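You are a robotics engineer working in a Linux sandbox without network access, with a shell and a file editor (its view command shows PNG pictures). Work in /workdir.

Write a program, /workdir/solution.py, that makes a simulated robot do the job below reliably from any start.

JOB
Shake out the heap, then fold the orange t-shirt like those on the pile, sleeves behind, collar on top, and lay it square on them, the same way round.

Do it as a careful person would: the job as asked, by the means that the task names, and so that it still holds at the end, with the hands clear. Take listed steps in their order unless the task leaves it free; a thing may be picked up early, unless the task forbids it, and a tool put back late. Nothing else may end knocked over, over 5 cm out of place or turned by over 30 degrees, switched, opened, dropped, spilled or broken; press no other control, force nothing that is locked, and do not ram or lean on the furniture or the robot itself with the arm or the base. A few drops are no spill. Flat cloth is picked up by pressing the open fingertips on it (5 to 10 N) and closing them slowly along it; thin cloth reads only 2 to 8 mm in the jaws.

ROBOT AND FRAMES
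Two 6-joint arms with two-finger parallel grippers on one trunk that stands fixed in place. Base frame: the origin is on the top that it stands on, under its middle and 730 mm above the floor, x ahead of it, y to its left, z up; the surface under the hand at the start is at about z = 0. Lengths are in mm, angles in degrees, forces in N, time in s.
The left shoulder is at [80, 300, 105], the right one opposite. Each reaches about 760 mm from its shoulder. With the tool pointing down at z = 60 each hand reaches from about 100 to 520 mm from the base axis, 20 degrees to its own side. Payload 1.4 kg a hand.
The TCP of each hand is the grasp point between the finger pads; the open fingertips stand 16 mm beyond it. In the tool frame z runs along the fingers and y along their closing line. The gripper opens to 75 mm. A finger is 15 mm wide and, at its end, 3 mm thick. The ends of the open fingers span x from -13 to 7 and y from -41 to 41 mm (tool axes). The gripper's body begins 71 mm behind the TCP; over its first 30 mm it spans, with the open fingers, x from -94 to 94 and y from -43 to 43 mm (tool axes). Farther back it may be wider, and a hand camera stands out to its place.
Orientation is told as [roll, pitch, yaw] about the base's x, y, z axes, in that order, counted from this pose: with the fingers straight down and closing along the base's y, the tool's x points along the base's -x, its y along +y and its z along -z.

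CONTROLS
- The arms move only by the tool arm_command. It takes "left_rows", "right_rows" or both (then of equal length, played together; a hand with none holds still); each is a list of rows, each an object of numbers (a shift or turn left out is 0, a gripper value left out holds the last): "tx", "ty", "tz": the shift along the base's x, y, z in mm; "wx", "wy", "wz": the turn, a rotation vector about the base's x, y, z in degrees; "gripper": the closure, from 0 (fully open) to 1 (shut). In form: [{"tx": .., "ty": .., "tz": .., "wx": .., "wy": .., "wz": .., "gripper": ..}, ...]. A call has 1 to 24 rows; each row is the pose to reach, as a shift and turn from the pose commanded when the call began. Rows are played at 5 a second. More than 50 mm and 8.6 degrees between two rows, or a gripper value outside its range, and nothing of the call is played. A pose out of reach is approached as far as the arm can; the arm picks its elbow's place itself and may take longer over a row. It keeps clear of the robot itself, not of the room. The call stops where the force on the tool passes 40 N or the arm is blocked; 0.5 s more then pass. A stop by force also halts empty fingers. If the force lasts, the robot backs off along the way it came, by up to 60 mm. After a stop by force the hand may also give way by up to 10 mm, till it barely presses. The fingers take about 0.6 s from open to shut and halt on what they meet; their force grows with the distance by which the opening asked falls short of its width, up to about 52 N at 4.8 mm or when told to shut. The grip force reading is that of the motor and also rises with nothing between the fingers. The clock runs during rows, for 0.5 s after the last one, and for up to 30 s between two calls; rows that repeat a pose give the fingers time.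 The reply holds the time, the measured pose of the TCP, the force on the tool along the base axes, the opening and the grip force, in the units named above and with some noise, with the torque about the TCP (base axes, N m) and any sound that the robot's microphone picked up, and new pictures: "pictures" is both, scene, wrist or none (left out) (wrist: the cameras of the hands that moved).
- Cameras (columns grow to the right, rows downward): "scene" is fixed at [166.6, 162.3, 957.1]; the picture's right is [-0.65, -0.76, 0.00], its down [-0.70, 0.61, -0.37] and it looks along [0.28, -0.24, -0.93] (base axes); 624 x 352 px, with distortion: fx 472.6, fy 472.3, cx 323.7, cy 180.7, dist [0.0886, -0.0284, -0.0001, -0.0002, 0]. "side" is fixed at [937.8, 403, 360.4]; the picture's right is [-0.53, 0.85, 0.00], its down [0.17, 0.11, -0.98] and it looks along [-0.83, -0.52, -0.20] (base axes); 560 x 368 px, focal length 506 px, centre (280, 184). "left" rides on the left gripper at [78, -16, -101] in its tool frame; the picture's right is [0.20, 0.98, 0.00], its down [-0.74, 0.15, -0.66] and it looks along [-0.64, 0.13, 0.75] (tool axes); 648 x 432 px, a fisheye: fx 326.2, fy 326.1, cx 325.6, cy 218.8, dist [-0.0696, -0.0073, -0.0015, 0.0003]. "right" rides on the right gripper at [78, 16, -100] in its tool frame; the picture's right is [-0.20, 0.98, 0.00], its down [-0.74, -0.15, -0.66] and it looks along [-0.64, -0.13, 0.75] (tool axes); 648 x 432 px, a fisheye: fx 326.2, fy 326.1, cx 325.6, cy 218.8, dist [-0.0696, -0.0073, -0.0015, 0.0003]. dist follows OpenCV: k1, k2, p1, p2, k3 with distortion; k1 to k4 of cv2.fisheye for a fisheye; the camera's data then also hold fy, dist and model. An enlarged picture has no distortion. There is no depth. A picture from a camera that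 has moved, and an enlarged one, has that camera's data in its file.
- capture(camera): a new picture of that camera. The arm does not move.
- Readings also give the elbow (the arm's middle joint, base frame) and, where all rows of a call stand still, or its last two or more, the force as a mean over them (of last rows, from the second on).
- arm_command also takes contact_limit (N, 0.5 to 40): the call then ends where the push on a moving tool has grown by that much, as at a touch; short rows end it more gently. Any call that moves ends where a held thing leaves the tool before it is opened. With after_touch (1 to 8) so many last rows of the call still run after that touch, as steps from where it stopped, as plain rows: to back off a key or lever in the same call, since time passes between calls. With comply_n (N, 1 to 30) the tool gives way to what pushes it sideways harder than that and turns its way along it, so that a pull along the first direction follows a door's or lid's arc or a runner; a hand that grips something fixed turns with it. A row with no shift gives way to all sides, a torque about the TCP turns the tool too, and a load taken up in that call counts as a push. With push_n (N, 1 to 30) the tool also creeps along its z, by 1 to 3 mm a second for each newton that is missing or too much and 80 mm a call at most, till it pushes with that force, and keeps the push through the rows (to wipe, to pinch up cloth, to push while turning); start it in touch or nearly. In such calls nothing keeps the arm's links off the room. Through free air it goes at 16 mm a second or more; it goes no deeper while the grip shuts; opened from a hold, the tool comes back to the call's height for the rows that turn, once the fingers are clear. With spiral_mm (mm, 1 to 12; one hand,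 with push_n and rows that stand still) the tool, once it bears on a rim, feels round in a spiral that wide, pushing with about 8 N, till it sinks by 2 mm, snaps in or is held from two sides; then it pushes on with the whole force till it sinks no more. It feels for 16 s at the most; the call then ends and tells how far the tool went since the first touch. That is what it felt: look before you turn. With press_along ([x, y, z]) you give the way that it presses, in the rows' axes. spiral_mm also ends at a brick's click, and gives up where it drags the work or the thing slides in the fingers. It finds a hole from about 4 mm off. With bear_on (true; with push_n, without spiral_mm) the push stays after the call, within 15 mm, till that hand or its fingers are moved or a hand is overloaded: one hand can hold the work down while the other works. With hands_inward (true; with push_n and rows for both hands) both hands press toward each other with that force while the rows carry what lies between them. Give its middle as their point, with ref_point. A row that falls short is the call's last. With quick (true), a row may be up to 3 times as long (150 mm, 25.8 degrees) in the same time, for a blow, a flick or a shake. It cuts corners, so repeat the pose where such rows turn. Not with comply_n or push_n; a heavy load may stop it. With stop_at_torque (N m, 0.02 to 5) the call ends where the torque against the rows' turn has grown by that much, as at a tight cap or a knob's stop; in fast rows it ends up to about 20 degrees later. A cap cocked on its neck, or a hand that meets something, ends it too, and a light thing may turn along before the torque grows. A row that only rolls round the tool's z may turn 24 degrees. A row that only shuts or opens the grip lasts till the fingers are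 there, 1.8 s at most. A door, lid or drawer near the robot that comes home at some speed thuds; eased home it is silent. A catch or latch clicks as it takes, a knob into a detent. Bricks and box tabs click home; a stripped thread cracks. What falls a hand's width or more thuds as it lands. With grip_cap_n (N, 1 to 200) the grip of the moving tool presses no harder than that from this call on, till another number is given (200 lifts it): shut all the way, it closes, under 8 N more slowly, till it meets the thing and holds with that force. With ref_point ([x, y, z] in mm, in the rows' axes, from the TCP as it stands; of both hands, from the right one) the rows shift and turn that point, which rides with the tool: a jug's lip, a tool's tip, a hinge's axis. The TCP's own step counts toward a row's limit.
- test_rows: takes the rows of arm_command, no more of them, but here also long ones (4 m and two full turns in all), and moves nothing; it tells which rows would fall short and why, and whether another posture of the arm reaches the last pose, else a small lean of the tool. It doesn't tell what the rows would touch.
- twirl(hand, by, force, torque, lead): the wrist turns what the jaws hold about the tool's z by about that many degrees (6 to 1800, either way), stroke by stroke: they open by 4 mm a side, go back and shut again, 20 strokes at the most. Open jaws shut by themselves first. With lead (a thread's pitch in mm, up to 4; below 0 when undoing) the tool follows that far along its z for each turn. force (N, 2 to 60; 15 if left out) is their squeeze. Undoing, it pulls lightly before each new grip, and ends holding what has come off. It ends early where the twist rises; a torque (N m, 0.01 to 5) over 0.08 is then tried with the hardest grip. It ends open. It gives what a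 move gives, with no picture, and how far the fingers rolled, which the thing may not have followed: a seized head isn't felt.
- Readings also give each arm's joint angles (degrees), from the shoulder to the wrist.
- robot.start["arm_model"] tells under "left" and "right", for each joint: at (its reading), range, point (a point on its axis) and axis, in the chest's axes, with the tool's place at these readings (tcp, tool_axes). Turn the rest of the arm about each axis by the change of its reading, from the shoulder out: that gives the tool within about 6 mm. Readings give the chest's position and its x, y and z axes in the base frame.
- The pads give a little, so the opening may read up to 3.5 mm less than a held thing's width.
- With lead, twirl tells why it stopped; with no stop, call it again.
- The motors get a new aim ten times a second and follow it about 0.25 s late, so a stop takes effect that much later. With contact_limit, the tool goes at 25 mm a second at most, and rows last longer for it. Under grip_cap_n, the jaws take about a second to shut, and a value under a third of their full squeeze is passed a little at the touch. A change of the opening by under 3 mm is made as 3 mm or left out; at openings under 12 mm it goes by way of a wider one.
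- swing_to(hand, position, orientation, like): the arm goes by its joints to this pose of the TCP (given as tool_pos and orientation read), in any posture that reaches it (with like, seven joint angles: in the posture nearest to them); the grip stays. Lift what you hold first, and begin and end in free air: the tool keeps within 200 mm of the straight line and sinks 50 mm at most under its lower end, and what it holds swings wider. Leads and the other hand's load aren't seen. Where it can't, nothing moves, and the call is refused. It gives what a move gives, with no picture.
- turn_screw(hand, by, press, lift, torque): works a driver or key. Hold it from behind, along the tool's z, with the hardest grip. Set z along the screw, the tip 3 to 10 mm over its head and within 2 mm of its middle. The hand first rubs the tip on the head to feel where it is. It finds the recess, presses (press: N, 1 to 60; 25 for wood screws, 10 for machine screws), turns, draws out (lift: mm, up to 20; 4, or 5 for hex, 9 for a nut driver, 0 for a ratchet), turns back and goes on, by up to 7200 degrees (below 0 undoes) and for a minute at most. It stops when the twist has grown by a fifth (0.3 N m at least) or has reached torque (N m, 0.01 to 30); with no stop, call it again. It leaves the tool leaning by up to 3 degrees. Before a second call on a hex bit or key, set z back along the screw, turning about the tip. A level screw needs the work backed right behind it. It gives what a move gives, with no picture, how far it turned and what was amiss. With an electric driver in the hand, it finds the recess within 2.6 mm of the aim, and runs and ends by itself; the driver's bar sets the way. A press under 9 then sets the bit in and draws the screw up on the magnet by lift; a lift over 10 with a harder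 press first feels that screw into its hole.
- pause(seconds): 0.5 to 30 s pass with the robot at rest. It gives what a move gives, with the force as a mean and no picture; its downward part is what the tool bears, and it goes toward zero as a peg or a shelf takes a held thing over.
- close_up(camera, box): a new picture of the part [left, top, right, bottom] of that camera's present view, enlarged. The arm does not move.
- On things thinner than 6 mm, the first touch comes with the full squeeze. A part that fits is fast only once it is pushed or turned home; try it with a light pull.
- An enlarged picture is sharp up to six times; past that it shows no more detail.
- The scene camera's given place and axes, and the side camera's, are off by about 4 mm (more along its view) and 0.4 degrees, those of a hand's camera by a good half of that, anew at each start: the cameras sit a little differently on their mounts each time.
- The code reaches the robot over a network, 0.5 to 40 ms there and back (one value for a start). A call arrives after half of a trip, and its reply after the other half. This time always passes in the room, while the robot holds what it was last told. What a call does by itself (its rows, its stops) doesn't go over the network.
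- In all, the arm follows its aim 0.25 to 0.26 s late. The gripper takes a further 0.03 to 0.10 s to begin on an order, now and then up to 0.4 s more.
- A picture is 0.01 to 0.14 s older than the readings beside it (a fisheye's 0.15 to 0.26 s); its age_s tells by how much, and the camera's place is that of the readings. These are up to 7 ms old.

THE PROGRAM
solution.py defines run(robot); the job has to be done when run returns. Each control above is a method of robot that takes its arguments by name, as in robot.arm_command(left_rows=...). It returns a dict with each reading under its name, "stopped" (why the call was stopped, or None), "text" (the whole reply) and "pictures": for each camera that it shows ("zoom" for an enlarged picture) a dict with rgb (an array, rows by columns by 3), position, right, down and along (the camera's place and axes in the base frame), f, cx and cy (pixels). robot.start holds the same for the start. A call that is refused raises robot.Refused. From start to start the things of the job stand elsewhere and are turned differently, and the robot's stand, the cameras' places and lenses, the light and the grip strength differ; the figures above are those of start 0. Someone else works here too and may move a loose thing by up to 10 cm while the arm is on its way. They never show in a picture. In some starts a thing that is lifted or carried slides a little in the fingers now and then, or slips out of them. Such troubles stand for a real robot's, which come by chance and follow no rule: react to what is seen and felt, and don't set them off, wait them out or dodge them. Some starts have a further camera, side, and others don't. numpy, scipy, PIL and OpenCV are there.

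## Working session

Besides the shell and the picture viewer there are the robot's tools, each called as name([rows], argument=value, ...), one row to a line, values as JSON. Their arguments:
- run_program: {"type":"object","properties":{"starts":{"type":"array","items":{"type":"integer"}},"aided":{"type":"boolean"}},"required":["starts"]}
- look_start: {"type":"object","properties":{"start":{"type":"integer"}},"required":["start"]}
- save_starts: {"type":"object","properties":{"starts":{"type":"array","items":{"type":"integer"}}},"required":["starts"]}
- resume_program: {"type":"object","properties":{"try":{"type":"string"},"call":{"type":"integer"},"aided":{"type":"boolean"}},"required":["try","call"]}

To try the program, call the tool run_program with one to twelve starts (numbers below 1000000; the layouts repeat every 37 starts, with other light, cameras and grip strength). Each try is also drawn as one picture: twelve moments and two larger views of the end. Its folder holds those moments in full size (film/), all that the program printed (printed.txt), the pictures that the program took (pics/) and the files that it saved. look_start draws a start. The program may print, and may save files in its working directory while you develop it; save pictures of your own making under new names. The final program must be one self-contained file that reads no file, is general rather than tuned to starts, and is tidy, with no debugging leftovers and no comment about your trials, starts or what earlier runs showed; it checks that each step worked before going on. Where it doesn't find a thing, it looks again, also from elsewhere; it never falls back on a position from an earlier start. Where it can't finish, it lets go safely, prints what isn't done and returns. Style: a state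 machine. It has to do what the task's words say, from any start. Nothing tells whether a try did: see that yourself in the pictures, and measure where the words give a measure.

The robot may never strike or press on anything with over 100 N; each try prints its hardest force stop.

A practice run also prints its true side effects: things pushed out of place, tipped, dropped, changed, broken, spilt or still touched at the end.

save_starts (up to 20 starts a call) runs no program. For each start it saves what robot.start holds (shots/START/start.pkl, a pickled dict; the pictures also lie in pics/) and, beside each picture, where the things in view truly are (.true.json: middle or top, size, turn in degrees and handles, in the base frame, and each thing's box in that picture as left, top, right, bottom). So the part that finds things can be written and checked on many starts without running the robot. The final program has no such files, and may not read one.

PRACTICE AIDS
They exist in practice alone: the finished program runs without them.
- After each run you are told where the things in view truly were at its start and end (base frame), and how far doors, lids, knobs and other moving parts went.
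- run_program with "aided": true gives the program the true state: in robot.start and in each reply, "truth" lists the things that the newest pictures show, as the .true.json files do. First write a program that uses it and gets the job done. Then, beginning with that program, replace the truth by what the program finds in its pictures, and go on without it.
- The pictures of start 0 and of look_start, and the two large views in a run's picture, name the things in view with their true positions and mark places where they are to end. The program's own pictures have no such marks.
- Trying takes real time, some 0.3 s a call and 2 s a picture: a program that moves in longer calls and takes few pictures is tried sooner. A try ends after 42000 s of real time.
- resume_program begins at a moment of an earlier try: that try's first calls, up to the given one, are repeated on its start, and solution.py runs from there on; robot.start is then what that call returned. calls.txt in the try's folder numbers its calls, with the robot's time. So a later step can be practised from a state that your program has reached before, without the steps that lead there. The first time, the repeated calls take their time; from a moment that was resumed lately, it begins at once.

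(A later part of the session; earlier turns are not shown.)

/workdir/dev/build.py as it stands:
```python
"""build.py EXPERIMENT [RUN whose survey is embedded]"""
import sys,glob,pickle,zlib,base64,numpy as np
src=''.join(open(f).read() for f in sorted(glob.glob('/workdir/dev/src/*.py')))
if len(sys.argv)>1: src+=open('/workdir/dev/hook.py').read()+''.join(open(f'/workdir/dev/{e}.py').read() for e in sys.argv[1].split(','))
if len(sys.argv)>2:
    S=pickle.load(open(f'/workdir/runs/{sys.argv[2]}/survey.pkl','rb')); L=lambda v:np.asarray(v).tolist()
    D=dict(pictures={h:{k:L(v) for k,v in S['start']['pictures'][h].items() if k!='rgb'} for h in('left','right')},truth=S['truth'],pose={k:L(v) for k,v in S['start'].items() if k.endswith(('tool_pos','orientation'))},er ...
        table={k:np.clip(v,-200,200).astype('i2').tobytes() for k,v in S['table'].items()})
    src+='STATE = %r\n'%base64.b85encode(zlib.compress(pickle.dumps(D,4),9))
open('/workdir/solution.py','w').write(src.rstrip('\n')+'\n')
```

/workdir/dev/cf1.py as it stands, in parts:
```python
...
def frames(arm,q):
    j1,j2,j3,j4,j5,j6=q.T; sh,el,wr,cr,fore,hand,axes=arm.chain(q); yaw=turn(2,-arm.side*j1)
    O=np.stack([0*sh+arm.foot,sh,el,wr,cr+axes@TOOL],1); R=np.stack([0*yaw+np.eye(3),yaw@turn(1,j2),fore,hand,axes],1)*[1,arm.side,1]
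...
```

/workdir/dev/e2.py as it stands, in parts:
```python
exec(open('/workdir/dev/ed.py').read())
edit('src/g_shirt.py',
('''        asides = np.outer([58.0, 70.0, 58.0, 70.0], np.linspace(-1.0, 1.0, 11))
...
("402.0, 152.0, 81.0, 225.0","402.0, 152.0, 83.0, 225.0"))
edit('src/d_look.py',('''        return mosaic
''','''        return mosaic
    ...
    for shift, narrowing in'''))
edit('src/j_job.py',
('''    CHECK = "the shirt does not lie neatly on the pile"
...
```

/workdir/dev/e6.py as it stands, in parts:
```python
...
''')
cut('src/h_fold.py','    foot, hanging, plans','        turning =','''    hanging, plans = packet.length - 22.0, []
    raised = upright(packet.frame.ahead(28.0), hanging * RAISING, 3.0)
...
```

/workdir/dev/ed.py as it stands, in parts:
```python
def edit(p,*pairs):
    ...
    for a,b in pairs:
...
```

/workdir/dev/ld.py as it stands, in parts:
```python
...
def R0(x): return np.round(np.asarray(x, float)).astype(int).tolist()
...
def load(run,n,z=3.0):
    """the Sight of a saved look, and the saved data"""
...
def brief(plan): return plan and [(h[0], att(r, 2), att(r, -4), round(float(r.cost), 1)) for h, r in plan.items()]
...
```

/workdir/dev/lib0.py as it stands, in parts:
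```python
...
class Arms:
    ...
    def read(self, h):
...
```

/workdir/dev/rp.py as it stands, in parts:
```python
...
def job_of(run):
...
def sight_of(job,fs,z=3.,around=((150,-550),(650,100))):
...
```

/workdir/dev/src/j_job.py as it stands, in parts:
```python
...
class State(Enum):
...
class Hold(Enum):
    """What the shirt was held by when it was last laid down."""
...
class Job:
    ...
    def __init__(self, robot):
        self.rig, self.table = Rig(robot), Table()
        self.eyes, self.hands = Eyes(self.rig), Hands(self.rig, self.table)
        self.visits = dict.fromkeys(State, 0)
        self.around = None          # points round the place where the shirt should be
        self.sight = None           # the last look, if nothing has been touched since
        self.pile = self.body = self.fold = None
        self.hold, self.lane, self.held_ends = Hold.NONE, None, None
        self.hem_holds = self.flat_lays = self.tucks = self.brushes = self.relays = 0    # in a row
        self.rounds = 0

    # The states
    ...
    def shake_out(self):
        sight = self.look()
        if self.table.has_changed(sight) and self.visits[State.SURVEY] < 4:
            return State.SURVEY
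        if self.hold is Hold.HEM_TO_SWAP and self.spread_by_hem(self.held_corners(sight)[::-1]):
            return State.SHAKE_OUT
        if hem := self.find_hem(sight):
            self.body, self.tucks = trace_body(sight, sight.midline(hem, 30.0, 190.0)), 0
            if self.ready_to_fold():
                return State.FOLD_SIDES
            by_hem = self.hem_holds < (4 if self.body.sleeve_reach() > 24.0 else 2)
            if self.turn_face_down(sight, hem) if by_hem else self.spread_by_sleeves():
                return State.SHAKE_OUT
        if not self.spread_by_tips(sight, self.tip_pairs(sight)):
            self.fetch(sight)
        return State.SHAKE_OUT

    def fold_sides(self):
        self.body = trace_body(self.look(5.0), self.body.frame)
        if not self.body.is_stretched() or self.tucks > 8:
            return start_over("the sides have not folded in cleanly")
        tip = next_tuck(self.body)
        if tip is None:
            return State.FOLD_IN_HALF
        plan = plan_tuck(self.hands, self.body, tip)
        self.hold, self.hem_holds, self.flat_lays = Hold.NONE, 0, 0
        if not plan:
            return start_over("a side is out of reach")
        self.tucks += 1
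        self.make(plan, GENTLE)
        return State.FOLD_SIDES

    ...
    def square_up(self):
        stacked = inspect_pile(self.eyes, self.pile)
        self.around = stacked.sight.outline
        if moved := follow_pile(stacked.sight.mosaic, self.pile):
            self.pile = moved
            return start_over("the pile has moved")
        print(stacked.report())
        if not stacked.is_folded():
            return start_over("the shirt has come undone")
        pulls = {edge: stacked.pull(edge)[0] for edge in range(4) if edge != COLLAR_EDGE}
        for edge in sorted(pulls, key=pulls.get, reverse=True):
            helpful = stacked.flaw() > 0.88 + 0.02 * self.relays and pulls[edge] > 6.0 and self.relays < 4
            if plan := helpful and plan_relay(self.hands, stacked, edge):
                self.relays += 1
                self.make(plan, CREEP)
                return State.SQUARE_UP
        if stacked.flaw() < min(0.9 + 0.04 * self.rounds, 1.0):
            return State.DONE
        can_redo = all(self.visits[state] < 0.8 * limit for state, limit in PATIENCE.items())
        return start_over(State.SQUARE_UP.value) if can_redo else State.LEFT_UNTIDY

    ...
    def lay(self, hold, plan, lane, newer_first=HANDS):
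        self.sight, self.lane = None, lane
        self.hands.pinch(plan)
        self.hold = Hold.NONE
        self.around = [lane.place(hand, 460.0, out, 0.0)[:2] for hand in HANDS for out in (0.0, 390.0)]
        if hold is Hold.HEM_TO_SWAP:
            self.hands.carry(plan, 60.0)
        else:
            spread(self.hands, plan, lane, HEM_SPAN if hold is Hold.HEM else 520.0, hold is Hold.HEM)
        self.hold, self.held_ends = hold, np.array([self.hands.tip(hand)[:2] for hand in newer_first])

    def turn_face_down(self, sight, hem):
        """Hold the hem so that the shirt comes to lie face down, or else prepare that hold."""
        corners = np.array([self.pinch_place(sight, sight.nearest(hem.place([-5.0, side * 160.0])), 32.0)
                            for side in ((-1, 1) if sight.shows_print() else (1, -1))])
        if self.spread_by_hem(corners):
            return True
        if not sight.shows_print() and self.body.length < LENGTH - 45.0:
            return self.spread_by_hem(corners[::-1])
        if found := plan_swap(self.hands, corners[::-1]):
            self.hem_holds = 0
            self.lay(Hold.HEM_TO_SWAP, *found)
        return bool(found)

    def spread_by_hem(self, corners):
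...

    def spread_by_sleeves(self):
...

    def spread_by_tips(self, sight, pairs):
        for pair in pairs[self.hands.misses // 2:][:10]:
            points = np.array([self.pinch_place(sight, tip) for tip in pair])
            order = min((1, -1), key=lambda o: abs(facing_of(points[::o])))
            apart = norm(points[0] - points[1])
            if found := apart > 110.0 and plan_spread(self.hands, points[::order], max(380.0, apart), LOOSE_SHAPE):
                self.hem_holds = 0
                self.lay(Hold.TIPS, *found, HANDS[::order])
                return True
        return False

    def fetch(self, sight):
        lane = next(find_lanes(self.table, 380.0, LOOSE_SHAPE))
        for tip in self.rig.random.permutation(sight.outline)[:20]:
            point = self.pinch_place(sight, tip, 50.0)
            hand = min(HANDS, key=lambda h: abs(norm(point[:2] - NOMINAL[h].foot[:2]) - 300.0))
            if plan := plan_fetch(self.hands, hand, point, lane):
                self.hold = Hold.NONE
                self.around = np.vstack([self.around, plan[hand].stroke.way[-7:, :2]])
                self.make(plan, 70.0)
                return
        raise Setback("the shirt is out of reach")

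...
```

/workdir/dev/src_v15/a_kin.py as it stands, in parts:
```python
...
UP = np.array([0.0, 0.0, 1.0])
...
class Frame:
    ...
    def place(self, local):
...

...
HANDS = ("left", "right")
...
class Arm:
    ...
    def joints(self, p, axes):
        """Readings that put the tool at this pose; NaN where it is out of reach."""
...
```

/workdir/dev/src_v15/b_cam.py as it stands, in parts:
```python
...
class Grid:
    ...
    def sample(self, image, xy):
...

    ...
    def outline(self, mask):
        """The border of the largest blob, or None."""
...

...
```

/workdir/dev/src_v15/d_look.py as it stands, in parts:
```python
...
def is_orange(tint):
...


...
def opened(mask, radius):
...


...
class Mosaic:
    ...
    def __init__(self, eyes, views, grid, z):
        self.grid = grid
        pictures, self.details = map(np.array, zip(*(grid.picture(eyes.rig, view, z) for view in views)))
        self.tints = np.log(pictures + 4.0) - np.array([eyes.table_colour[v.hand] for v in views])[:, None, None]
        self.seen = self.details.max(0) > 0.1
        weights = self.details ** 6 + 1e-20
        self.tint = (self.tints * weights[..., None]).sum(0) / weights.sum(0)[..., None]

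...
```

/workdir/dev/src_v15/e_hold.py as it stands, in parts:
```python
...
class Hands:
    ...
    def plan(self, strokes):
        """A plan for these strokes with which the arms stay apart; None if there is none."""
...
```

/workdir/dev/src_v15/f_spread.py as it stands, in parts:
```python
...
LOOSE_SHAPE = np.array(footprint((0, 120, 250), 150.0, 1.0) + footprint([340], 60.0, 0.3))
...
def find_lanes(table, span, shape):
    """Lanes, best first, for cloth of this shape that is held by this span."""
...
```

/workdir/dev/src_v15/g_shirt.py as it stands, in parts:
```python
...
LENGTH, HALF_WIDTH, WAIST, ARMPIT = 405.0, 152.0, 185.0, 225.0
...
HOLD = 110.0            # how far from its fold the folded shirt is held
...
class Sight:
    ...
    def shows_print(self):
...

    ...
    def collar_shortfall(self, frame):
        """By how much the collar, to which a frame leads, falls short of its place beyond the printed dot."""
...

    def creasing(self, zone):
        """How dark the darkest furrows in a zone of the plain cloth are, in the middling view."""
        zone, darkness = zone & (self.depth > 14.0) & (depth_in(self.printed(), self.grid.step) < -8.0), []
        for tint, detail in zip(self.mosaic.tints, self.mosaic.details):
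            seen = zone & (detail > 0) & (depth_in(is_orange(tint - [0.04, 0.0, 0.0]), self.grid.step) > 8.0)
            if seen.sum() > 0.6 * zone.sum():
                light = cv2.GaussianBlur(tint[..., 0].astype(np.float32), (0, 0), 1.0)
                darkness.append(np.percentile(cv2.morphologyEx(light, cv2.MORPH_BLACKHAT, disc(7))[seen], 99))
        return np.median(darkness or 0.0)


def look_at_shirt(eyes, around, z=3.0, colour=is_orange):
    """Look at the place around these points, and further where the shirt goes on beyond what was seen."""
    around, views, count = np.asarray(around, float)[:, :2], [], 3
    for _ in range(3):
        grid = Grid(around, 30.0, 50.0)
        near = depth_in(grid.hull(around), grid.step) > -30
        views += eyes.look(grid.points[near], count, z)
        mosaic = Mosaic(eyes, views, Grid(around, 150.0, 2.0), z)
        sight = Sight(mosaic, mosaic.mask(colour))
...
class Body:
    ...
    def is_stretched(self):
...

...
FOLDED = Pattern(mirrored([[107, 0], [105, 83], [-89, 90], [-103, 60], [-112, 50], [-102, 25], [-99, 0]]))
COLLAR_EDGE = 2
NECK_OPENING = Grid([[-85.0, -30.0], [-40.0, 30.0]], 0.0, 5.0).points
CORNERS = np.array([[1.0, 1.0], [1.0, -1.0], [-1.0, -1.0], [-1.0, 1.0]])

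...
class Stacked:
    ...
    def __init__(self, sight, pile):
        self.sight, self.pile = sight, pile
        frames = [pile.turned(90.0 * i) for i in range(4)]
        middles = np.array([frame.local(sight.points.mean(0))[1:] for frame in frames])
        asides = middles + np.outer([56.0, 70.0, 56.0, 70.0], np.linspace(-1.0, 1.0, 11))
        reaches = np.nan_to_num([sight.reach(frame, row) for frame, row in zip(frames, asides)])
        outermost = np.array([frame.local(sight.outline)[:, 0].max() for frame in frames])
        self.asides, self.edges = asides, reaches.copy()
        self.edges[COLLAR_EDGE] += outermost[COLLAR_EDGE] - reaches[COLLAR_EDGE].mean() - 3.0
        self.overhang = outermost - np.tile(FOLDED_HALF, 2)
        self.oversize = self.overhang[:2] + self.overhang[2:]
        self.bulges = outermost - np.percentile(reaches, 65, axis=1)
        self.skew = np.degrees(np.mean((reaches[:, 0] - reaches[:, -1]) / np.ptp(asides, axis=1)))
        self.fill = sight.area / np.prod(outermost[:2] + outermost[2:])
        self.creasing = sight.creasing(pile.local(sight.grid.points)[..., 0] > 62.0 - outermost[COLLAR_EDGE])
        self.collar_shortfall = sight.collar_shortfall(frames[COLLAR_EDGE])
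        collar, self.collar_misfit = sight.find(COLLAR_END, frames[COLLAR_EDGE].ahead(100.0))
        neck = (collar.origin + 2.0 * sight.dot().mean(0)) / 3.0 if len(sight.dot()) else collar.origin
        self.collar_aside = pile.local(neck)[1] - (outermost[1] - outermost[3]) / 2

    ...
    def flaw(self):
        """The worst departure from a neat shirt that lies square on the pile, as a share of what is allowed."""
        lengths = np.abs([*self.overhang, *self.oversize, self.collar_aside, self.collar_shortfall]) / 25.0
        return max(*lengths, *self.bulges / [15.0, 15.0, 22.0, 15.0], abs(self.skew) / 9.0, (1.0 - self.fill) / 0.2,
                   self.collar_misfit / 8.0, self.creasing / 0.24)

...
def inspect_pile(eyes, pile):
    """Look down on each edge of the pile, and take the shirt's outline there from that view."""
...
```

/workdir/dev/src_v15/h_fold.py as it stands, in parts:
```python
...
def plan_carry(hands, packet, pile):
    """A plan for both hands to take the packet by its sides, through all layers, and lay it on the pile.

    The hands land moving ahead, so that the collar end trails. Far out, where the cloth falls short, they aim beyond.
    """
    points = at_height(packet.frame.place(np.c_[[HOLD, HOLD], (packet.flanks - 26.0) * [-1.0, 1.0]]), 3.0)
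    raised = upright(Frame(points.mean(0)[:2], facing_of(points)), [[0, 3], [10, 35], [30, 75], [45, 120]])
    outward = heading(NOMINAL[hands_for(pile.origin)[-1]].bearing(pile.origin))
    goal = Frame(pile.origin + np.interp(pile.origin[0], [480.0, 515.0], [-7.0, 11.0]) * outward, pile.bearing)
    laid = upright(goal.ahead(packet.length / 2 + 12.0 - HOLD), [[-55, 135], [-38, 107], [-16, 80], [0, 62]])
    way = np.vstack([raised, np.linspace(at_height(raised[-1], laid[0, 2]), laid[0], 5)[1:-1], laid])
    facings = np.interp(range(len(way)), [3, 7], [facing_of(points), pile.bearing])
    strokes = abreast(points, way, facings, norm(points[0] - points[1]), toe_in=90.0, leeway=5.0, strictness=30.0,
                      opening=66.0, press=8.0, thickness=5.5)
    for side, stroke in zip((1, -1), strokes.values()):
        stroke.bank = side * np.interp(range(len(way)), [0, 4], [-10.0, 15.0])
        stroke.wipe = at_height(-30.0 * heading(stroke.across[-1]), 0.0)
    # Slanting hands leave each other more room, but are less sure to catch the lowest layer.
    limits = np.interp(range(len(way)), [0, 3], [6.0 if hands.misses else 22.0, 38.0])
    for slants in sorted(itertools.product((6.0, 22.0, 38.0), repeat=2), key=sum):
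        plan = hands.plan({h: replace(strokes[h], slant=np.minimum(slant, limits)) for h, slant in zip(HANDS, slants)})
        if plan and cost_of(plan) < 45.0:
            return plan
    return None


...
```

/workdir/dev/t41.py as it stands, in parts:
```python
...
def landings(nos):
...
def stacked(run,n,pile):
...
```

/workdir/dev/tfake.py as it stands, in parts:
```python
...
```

```bash
cd /workdir/dev; cat > /tmp/e5.py <<'EOF'
from ed import *
edit('src/j_job.py',
('''        self.hem_holds = self.flat_lays = self.tucks = self.brushes = self.relays = 0    # in a row
        self.rounds = 0
''','''        self.tip_holds = self.hem_holds = self.guesses = self.flat_lays = 0     # in a row
        self.tucks = self.brushes = self.relays = 0                             # likewise
        self.rounds = 0
'''),
('''            if self.turn_face_down(sight, hem) if by_hem else self.spread_by_sleeves():
                return State.SHAKE_OUT
''','''            if by_hem and self.turn_face_down(sight, hem):
                return State.SHAKE_OUT
            if (self.body.is_stretched() or not by_hem) and self.spread_by_sleeves():
                return State.SHAKE_OUT
'''),
('''        self.hold, self.hem_holds, self.flat_lays = Hold.NONE, 0, 0
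''','''        self.hold = Hold.NONE
        self.tip_holds = self.hem_holds = self.guesses = self.flat_lays = 0
'''),
('''        if not sight.shows_print() and self.body.length < LENGTH - 45.0:
            return self.spread_by_hem(corners[::-1])
''','''        if not sight.shows_print() and 80.0 < LENGTH - self.body.length < 136.0:
            # Shoulders that have flopped over may hide the print; every other time it is taken to be there.
            self.guesses += 1
            if self.guesses % 2 and self.spread_by_hem(corners[::-1]):
                return True
'''),
('''    def spread_by_tips(self, sight, pairs):
        for pair''','''    def spread_by_tips(self, sight, pairs):
        """Hold the shirt by the first of these pairs that is in reach, unless such holds keep leading nowhere."""
        if self.tip_holds > 6:
            return False
        for pair'''),
('''                self.hem_holds = 0
                self.lay(Hold.TIPS''','''                self.tip_holds, self.hem_holds = self.tip_holds + 1, 0
                self.lay(Hold.TIPS'''),
('''                self.hold = Hold.NONE
                self.around = np.vstack([self.around, plan''','''                self.hold, self.tip_holds = Hold.NONE, 0
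                self.around = np.vstack([self.around, plan'''),
('min(0.9 + 0.04 * self.rounds, 1.0)','min(0.89 + 0.03 * self.rounds, 1.0)'),
('0.88 + 0.02 * self.relays','0.88 + 0.013 * self.relays'))
edit('src/d_look.py',
('''        self.seen = self.details.max(0) > 0.1
''','''        self.viewpoints = [eyes.rig.cameras[v.hand].place(eyes.rig.arms[v.hand], v.joints[v.hand])[0] - z * UP
                           for v in views]
        self.seen = self.details.max(0) > 0.1
'''))
edit('src/g_shirt.py',
('''        return np.median(darkness or 0.0)
''','''        return np.median(darkness or 0.0)

    def hump(self):
        """How high the cloth stands over the patch, told from what it hides beyond its outline in the middling view."""
        rises, heights = np.arange(0.0, 90.0, 2.0), []
        for tint, detail, viewpoint in zip(self.mosaic.tints, self.mosaic.details, self.mosaic.viewpoints):
            if (rim := self.grid.outline(opened(is_orange(tint) & (detail > 0), 2))) is not None:
                rays = rim + np.multiply.outer(rises / viewpoint[2], viewpoint[:2] - rim)
                heights.append(np.percentile(rises[(self.grid.sample(self.depth, rays) > -5.0).argmax(0)], 97))
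        return np.median(heights or 0.0)
'''),
('''        self.collar_shortfall = sight.collar_shortfall(frames[COLLAR_EDGE])
''','''        self.hump, self.collar_shortfall = sight.hump(), sight.collar_shortfall(frames[COLLAR_EDGE])
'''),
('''        """The worst departure from a neat shirt that lies square on the pile, as a share of what is allowed."""
        lengths = np.abs([*self.overhang, *self.oversize, self.collar_aside, self.collar_shortfall]) / 25.0
''','''        """The worst departure from a neat shirt that lies square on the pile, as a share of what is allowed."""
        lengths = np.abs([*self.overhang, *self.oversize, self.collar_aside, self.collar_shortfall]) / TOLERANCE
'''),
('self.creasing / 0.24)','self.creasing / 0.24, self.hump / 18.0)'),
('''COLLAR_EDGE = 2
''','''COLLAR_EDGE = 2
TOLERANCE = 22.0    # of its size and its edges, less a margin for the error of measuring
'''))
edit('src/h_fold.py',('[480.0, 515.0], [-7.0, 11.0]','[480.0, 515.0], [-3.0, 14.0]'),('packet.length / 2 + 12.0 - HOLD','packet.length / 2 + 8.0 - HOLD'))
EOF
PYTHONPATH=. python3 /tmp/e5.py; awk 'length>120' src/*.py; cat > t68.py <<'EOF'
exec(open('/workdir/dev/t41.py').read().split("if __name__=='__main__':\n  ims")[0])
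def parts(k): return dict(edge=np.abs(k.overhang).max()/22,size=np.abs(k.oversize).max()/22,aside=abs(k.collar_aside)/22,sh=abs(k.collar_shortfall)/22,bulge=(k.bulges/[15,15,22,15]).max(),skew=abs(k.skew)/9,fill=(1-k.fill)/.2,mis=k.collar_misfit/8,cr=k.creasing/.24,hump=k.hump/18)
def line(k): return '%.2f '%k.flaw()+' '.join('%s %.2f'%kv for kv in parts(k).items() if kv[1]>.86)
for f in sorted(glob.glob('/tmp/fin*.pkl')):
    e,V,pile=pickle.load(open(f,'rb')); it=iter(V); e.look_down=lambda *a:next(it); print(f,line(inspect_pile(e,pile)))
for run,n,pile,top_z in landings(sys.argv[1:]): print(run,n,top_z,line(stacked(run,n,pile)[0]))
EOF
timeout 500 python3 t68.py 095 096
```

```text
/tmp/fin300.pkl 0.85 
/tmp/fin301.pkl 0.71 
/tmp/fin302.pkl 1.00 edge 1.00
/tmp/fin303.pkl 0.88 aside 0.88
/tmp/fin304.pkl 0.83 
/tmp/fin305.pkl 0.76 
/tmp/fin307.pkl 0.74 
/tmp/fin308.pkl 0.68 
/tmp/fin309.pkl 0.77 
/tmp/fin310.pkl 0.82 
/tmp/fin311.pkl 1.06 hump 1.06
095_start222 16 88.0 1.32 size 1.32
095_start226 26 99.0 1.96 edge 1.49 size 1.96 aside 1.09 sh 1.67 fill 1.32
095_start226 27 96.0 1.42 edge 1.20 size 1.42
095_start226 28 91.0 1.11 size 1.11
095_start228 12 97.0 2.00 edge 2.00 size 0.91 fill 0.98
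095_start228 13 99.0 2.34 edge 1.48 size 2.34 sh 1.35 bulge 1.20 fill 1.15
095_start229 17 96.0 0.78 
095_start231 10 94.0 1.01 size 1.01
095_start231 11 92.0 1.01 size 1.01
095_start232 25 108.0 1.71 edge 0.93 size 1.71 bulge 1.47 fill 1.15
095_start232 26 96.0 1.63 edge 1.08 size 1.63 bulge 0.92
095_start232 27 94.0 1.25 size 1.25 skew 0.91 fill 0.99
095_start232 28 103.0 2.03 edge 1.36 size 2.03 skew 0.88 fill 1.17
095_start232 29 104.0 1.64 edge 0.96 size 1.64 fill 0.97
095_start232 30 102.0 1.94 edge 1.30 size 1.94 fill 0.99
095_start232 31 104.0 2.71 edge 1.97 size 2.71 skew 0.88 fill 1.13
095_start239 9 95.0 1.38 size 1.38
095_start239 10 92.0 1.35 size 1.35
095_start239 23 107.0 1.24 edge 1.24 fill 0.88
095_start239 24 109.0 1.20 edge 1.18 size 1.18 aside 1.20 fill 1.05
095_start239 25 100.0 1.65 size 1.02 aside 1.65 bulge 1.09 fill 1.29 cr 0.93
095_start239 26 93.0 1.60 edge 1.31 size 1.38 aside 1.60 fill 1.20
095_start247 12 100.0 1.31 edge 1.27 sh 1.31
095_start247 13 92.0 0.89 fill 0.89
095_start247 14 96.0 0.80 
095_start252 24 94.0 1.52 edge 1.33 size 1.52 fill 0.91
095_start252 25 92.0 2.21 edge 1.33 size 2.21 bulge 1.00
095_start252 26 88.0 1.97 edge 1.15 size 1.97 cr 1.12
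095_start254 12 99.0 2.22 edge 2.22 bulge 1.02 fill 0.96
095_start254 13 122.0 2.18 edge 1.11 size 2.18 aside 1.44 skew 0.97 fill 1.12 cr 0.95
095_start254 14 94.0 1.99 edge 1.13 size 1.99 aside 0.95 fill 0.96 cr 1.23
095_start254 15 97.0 2.16 edge 1.37 size 2.16 aside 1.15 fill 0.96 cr 1.10
095_start254 16 99.0 1.96 edge 1.04 size 1.96 fill 0.88
095_start255 11 96.0 0.87 edge 0.87
096_start263 15 94.0 0.72 
096_start265 10 117.0 1.59 size 1.02 sh 1.59 fill 1.08 hump 1.56
096_start265 11 101.0 1.42 sh 1.42 fill 1.04
096_start265 12 99.0 0.95 fill 0.95
096_start265 13 96.0 0.86 
096_start267 13 104.0 1.43 bulge 1.43 skew 0.93 fill 1.43
096_start267 14 94.0 1.18 fill 1.18
096_start267 15 85.0 1.62 edge 0.87 sh 1.62 fill 0.97 mis 1.02
096_start267 16 90.0 1.67 edge 1.26 sh 1.67 mis 1.01
096_start267 17 91.0 1.22 edge 1.22 sh 1.20 bulge 1.22 fill 0.89 mis 0.97
096_start270 11 94.0 1.08 sh 1.08
096_start272 9 93.0 1.02 edge 1.00 fill 1.02
096_start272 10 90.0 1.14 size 0.87 fill 1.14
096_start272 11 93.0 1.07 fill 1.07 cr 0.96
096_start272 12 89.0 1.02 fill 1.02 cr 0.95
096_start272 13 86.0 1.13 size 1.13 fill 1.05
096_start272 39 102.0 1.03 edge 1.03 size 0.88
096_start272 40 93.0 0.84 
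096_start278 9 94.0 0.54 
096_start280 14 89.0 0.83 
096_start283 8 90.0 0.71 
096_start284 13 104.0 1.30 edge 1.07 size 1.30 sh 1.04 fill 0.87
096_start284 14 94.0 0.92 edge 0.92 fill 0.86
096_start291 30 95.0 0.84 
096_start293 11 88.0 1.05 edge 1.05
096_start293 12 87.0 1.05 edge 0.98 size 1.05 fill 0.92
096_start293 13 84.0 1.12 size 1.12
096_start293 26 89.0 1.02 edge 1.02
096_start293 27 89.0 1.07 size 1.07 fill 0.94
096_start293 28 94.0 0.96 size 0.96
096_start294 16 101.0 1.45 size 0.96 bulge 1.45 fill 1.00 cr 1.22 hump 0.90
096_start294 17 106.0 1.14 edge 1.02 size 1.14 bulge 1.00 fill 1.09
096_start294 18 103.0 1.37 edge 1.03 size 1.14 bulge 1.24 fill 1.37 cr 1.27 hump 1.00
096_start294 19 98.0 1.25 edge 1.25 fill 1.09
096_start294 20 98.0 1.13 sh 1.13
```

```bash
cd /workdir/dev; cat > /tmp/e6.py <<'EOF'
from ed import *
edit('src/j_job.py',
('''                self.hold, self.tip_holds = Hold.NONE, 0
''','''                self.hold = Hold.NONE
'''),
('''    def fetch(self, sight):
        lane = next(find_lanes(self.table, 380.0, LOOSE_SHAPE))
''','''    def fetch(self, sight):
        """Make a fresh beginning: lift the shirt by any point and lay it where both hands reach it."""
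        lane, self.tip_holds = next(find_lanes(self.table, 380.0, LOOSE_SHAPE)), 0
'''))
edit('src/g_shirt.py',
('''        lengths = np.abs([*self.overhang, *self.oversize, self.collar_aside, self.collar_shortfall]) / TOLERANCE
''','''        lengths = np.abs([*self.overhang, *self.oversize - 2.0, self.collar_aside]) / TOLERANCE
'''),
('self.collar_misfit / 8.0, self.creasing','abs(self.collar_shortfall) / 25.0, self.collar_misfit / 8.0, self.creasing'))
EOF
PYTHONPATH=. python3 /tmp/e6.py; awk 'length>120' src/*.py; cat > t69.py <<'EOF'
exec(open('/workdir/dev/rp.py').read())
job,G=job_of('097_start306')
def lay(hold,plan,lane,order=HANDS): print('   lay',hold,brief(plan),[R0(r.stroke.way[0]) for r in plan.values()],lane)
job.lay=lay; job.make=lambda plan,*a: print('   make',brief(plan))
for i in (15,16,18,19,22,25,28,31,34,37,40,43):
    job.sight=sight_of(job,G[i]); print(i,job.shake_out(),job.tip_holds,job.guesses,flush=True); job.hem_holds=0
EOF
timeout 550 python3 t69.py
```

```text
nan 0
   lay Hold.HEM [('l', (0, -10, 0), (0, -20, -30), 9.3), ('r', (0, 0, 0), (0, 0, 0), 5.7)] [[404, -52, 0], [536, -294, 0]] Lane(end=array([ 280., -390.]), bearing=np.float64(36.0), run=np.float64(444.25633250988443))
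15 State.SHAKE_OUT 0 1
   lay Hold.TIPS [('l', (-15, 0, 0), (-15, -10, 0), 4.6), ('r', (0, -20, 0), (0, -10, 0), 6.2)] [[356, -58, 0], [608, -392, 0]] Lane(end=array([ 240., -280.]), bearing=np.float64(24.0), run=np.float64(437.7169461024583))
16 State.SHAKE_OUT 1 1
   lay Hold.HEM_TO_SWAP [('r', (0, 0, 0), (0, -10, 15), 4.6), ('l', (15, -20, 0), (15, 10, 0), 7.6)] [[504, -338, 0], [442, -74, 0]] Lane(end=array([315., -60.]), bearing=np.float64(-90.0), run=250.0)
18 State.SHAKE_OUT 1 2
   lay Hold.TIPS [('l', (0, -20, 0), (0, -10, 0), 5.1), ('r', (0, -20, 0), (0, -10, 0), 6.0)] [[408, -96, 0], [586, -414, 0]] Lane(end=array([ 240., -280.]), bearing=np.float64(24.0), run=np.float64(445.6734516467299))
19 State.SHAKE_OUT 2 2
   lay Hold.TIPS [('l', (0, -20, 0), (0, -10, 0), 5.2), ('r', (0, -20, 0), (0, -10, 0), 6.0)] [[436, -88, 0], [584, -418, 0]] Lane(end=array([ 240., -280.]), bearing=np.float64(24.0), run=np.float64(445.6734516467299))
22 State.SHAKE_OUT 3 2
   lay Hold.TIPS [('l', (0, -20, 0), (0, -10, 0), 6.1), ('r', (0, -10, 0), (0, -10, 0), 5.5)] [[432, -70, 0], [568, -384, 0]] Lane(end=array([ 240., -280.]), bearing=np.float64(24.0), run=np.float64(445.6734516467299))
25 State.SHAKE_OUT 4 2
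   lay Hold.TIPS [('l', (0, -20, 0), (0, -10, 0), 5.7), ('r', (0, -10, 0), (0, -10, 0), 5.3)] [[448, -94, 0], [560, -398, 0]] Lane(end=array([ 240., -280.]), bearing=np.float64(24.0), run=np.float64(445.6734516467299))
28 State.SHAKE_OUT 5 2
   lay Hold.TIPS [('l', (0, -10, 0), (0, -10, 0), 4.8), ('r', (0, -20, 0), (0, -10, 0), 6.2)] [[376, -106, 0], [610, -404, 0]] Lane(end=array([ 240., -280.]), bearing=np.float64(24.0), run=np.float64(445.6734516467299))
31 State.SHAKE_OUT 6 2
   lay Hold.TIPS [('l', (0, -20, 0), (0, -10, 0), 5.1), ('r', (0, -20, 0), (0, -10, 0), 5.8)] [[408, -96, 0], [582, -398, 0]] Lane(end=array([ 240., -280.]), bearing=np.float64(24.0), run=np.float64(445.6734516467299))
34 State.SHAKE_OUT 7 2
   make [('r', (0, 0, 0), (0, 0, 0), 5.2)]
37 State.SHAKE_OUT 0 2
   lay Hold.TIPS [('l', (0, -10, 0), (0, -10, 0), 5.2), ('r', (0, -10, 0), (0, -10, 0), 5.6)] [[384, -76, 0], [570, -394, 0]] Lane(end=array([ 240., -280.]), bearing=np.float64(24.0), run=np.float64(445.6734516467299))
40 State.SHAKE_OUT 1 2
   lay Hold.TIPS [('l', (0, -10, 0), (0, -10, 0), 5.3), ('r', (15, -10, 0), (15, -10, 0), 5.7)] [[416, -64, 0], [578, -390, 0]] Lane(end=array([ 240., -280.]), bearing=np.float64(24.0), run=np.float64(445.6734516467299))
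43 State.SHAKE_OUT 2 2
```

```bash
cd /workdir/dev; timeout 200 python3 t68.py 2>&1 | tail -11; python3 build.py trace,x1; timeout 300 python3 tfake.py 0 1 2>&1 | tail -3; python3 build.py; rm -rf src_v16; cp -r src src_v16; cd ..; python3 -B -c "import solution; print('ok')"; grep -c "DEV HOOKS" solution.py
```

```text
/tmp/fin300.pkl 0.85 
/tmp/fin301.pkl 0.71 
/tmp/fin302.pkl 1.00 edge 1.00
/tmp/fin303.pkl 0.88 aside 0.88
/tmp/fin304.pkl 0.83 
/tmp/fin305.pkl 0.84 
/tmp/fin307.pkl 0.74 
/tmp/fin308.pkl 0.68 
/tmp/fin309.pkl 0.77 
/tmp/fin310.pkl 0.82 
/tmp/fin311.pkl 1.06 hump 1.06
PINCH [('r', (0, 0, 0), (0, 0, 0), 0.3)] [0]
SETBACK fold_sides the shirt clings to a finger

ok
0
```

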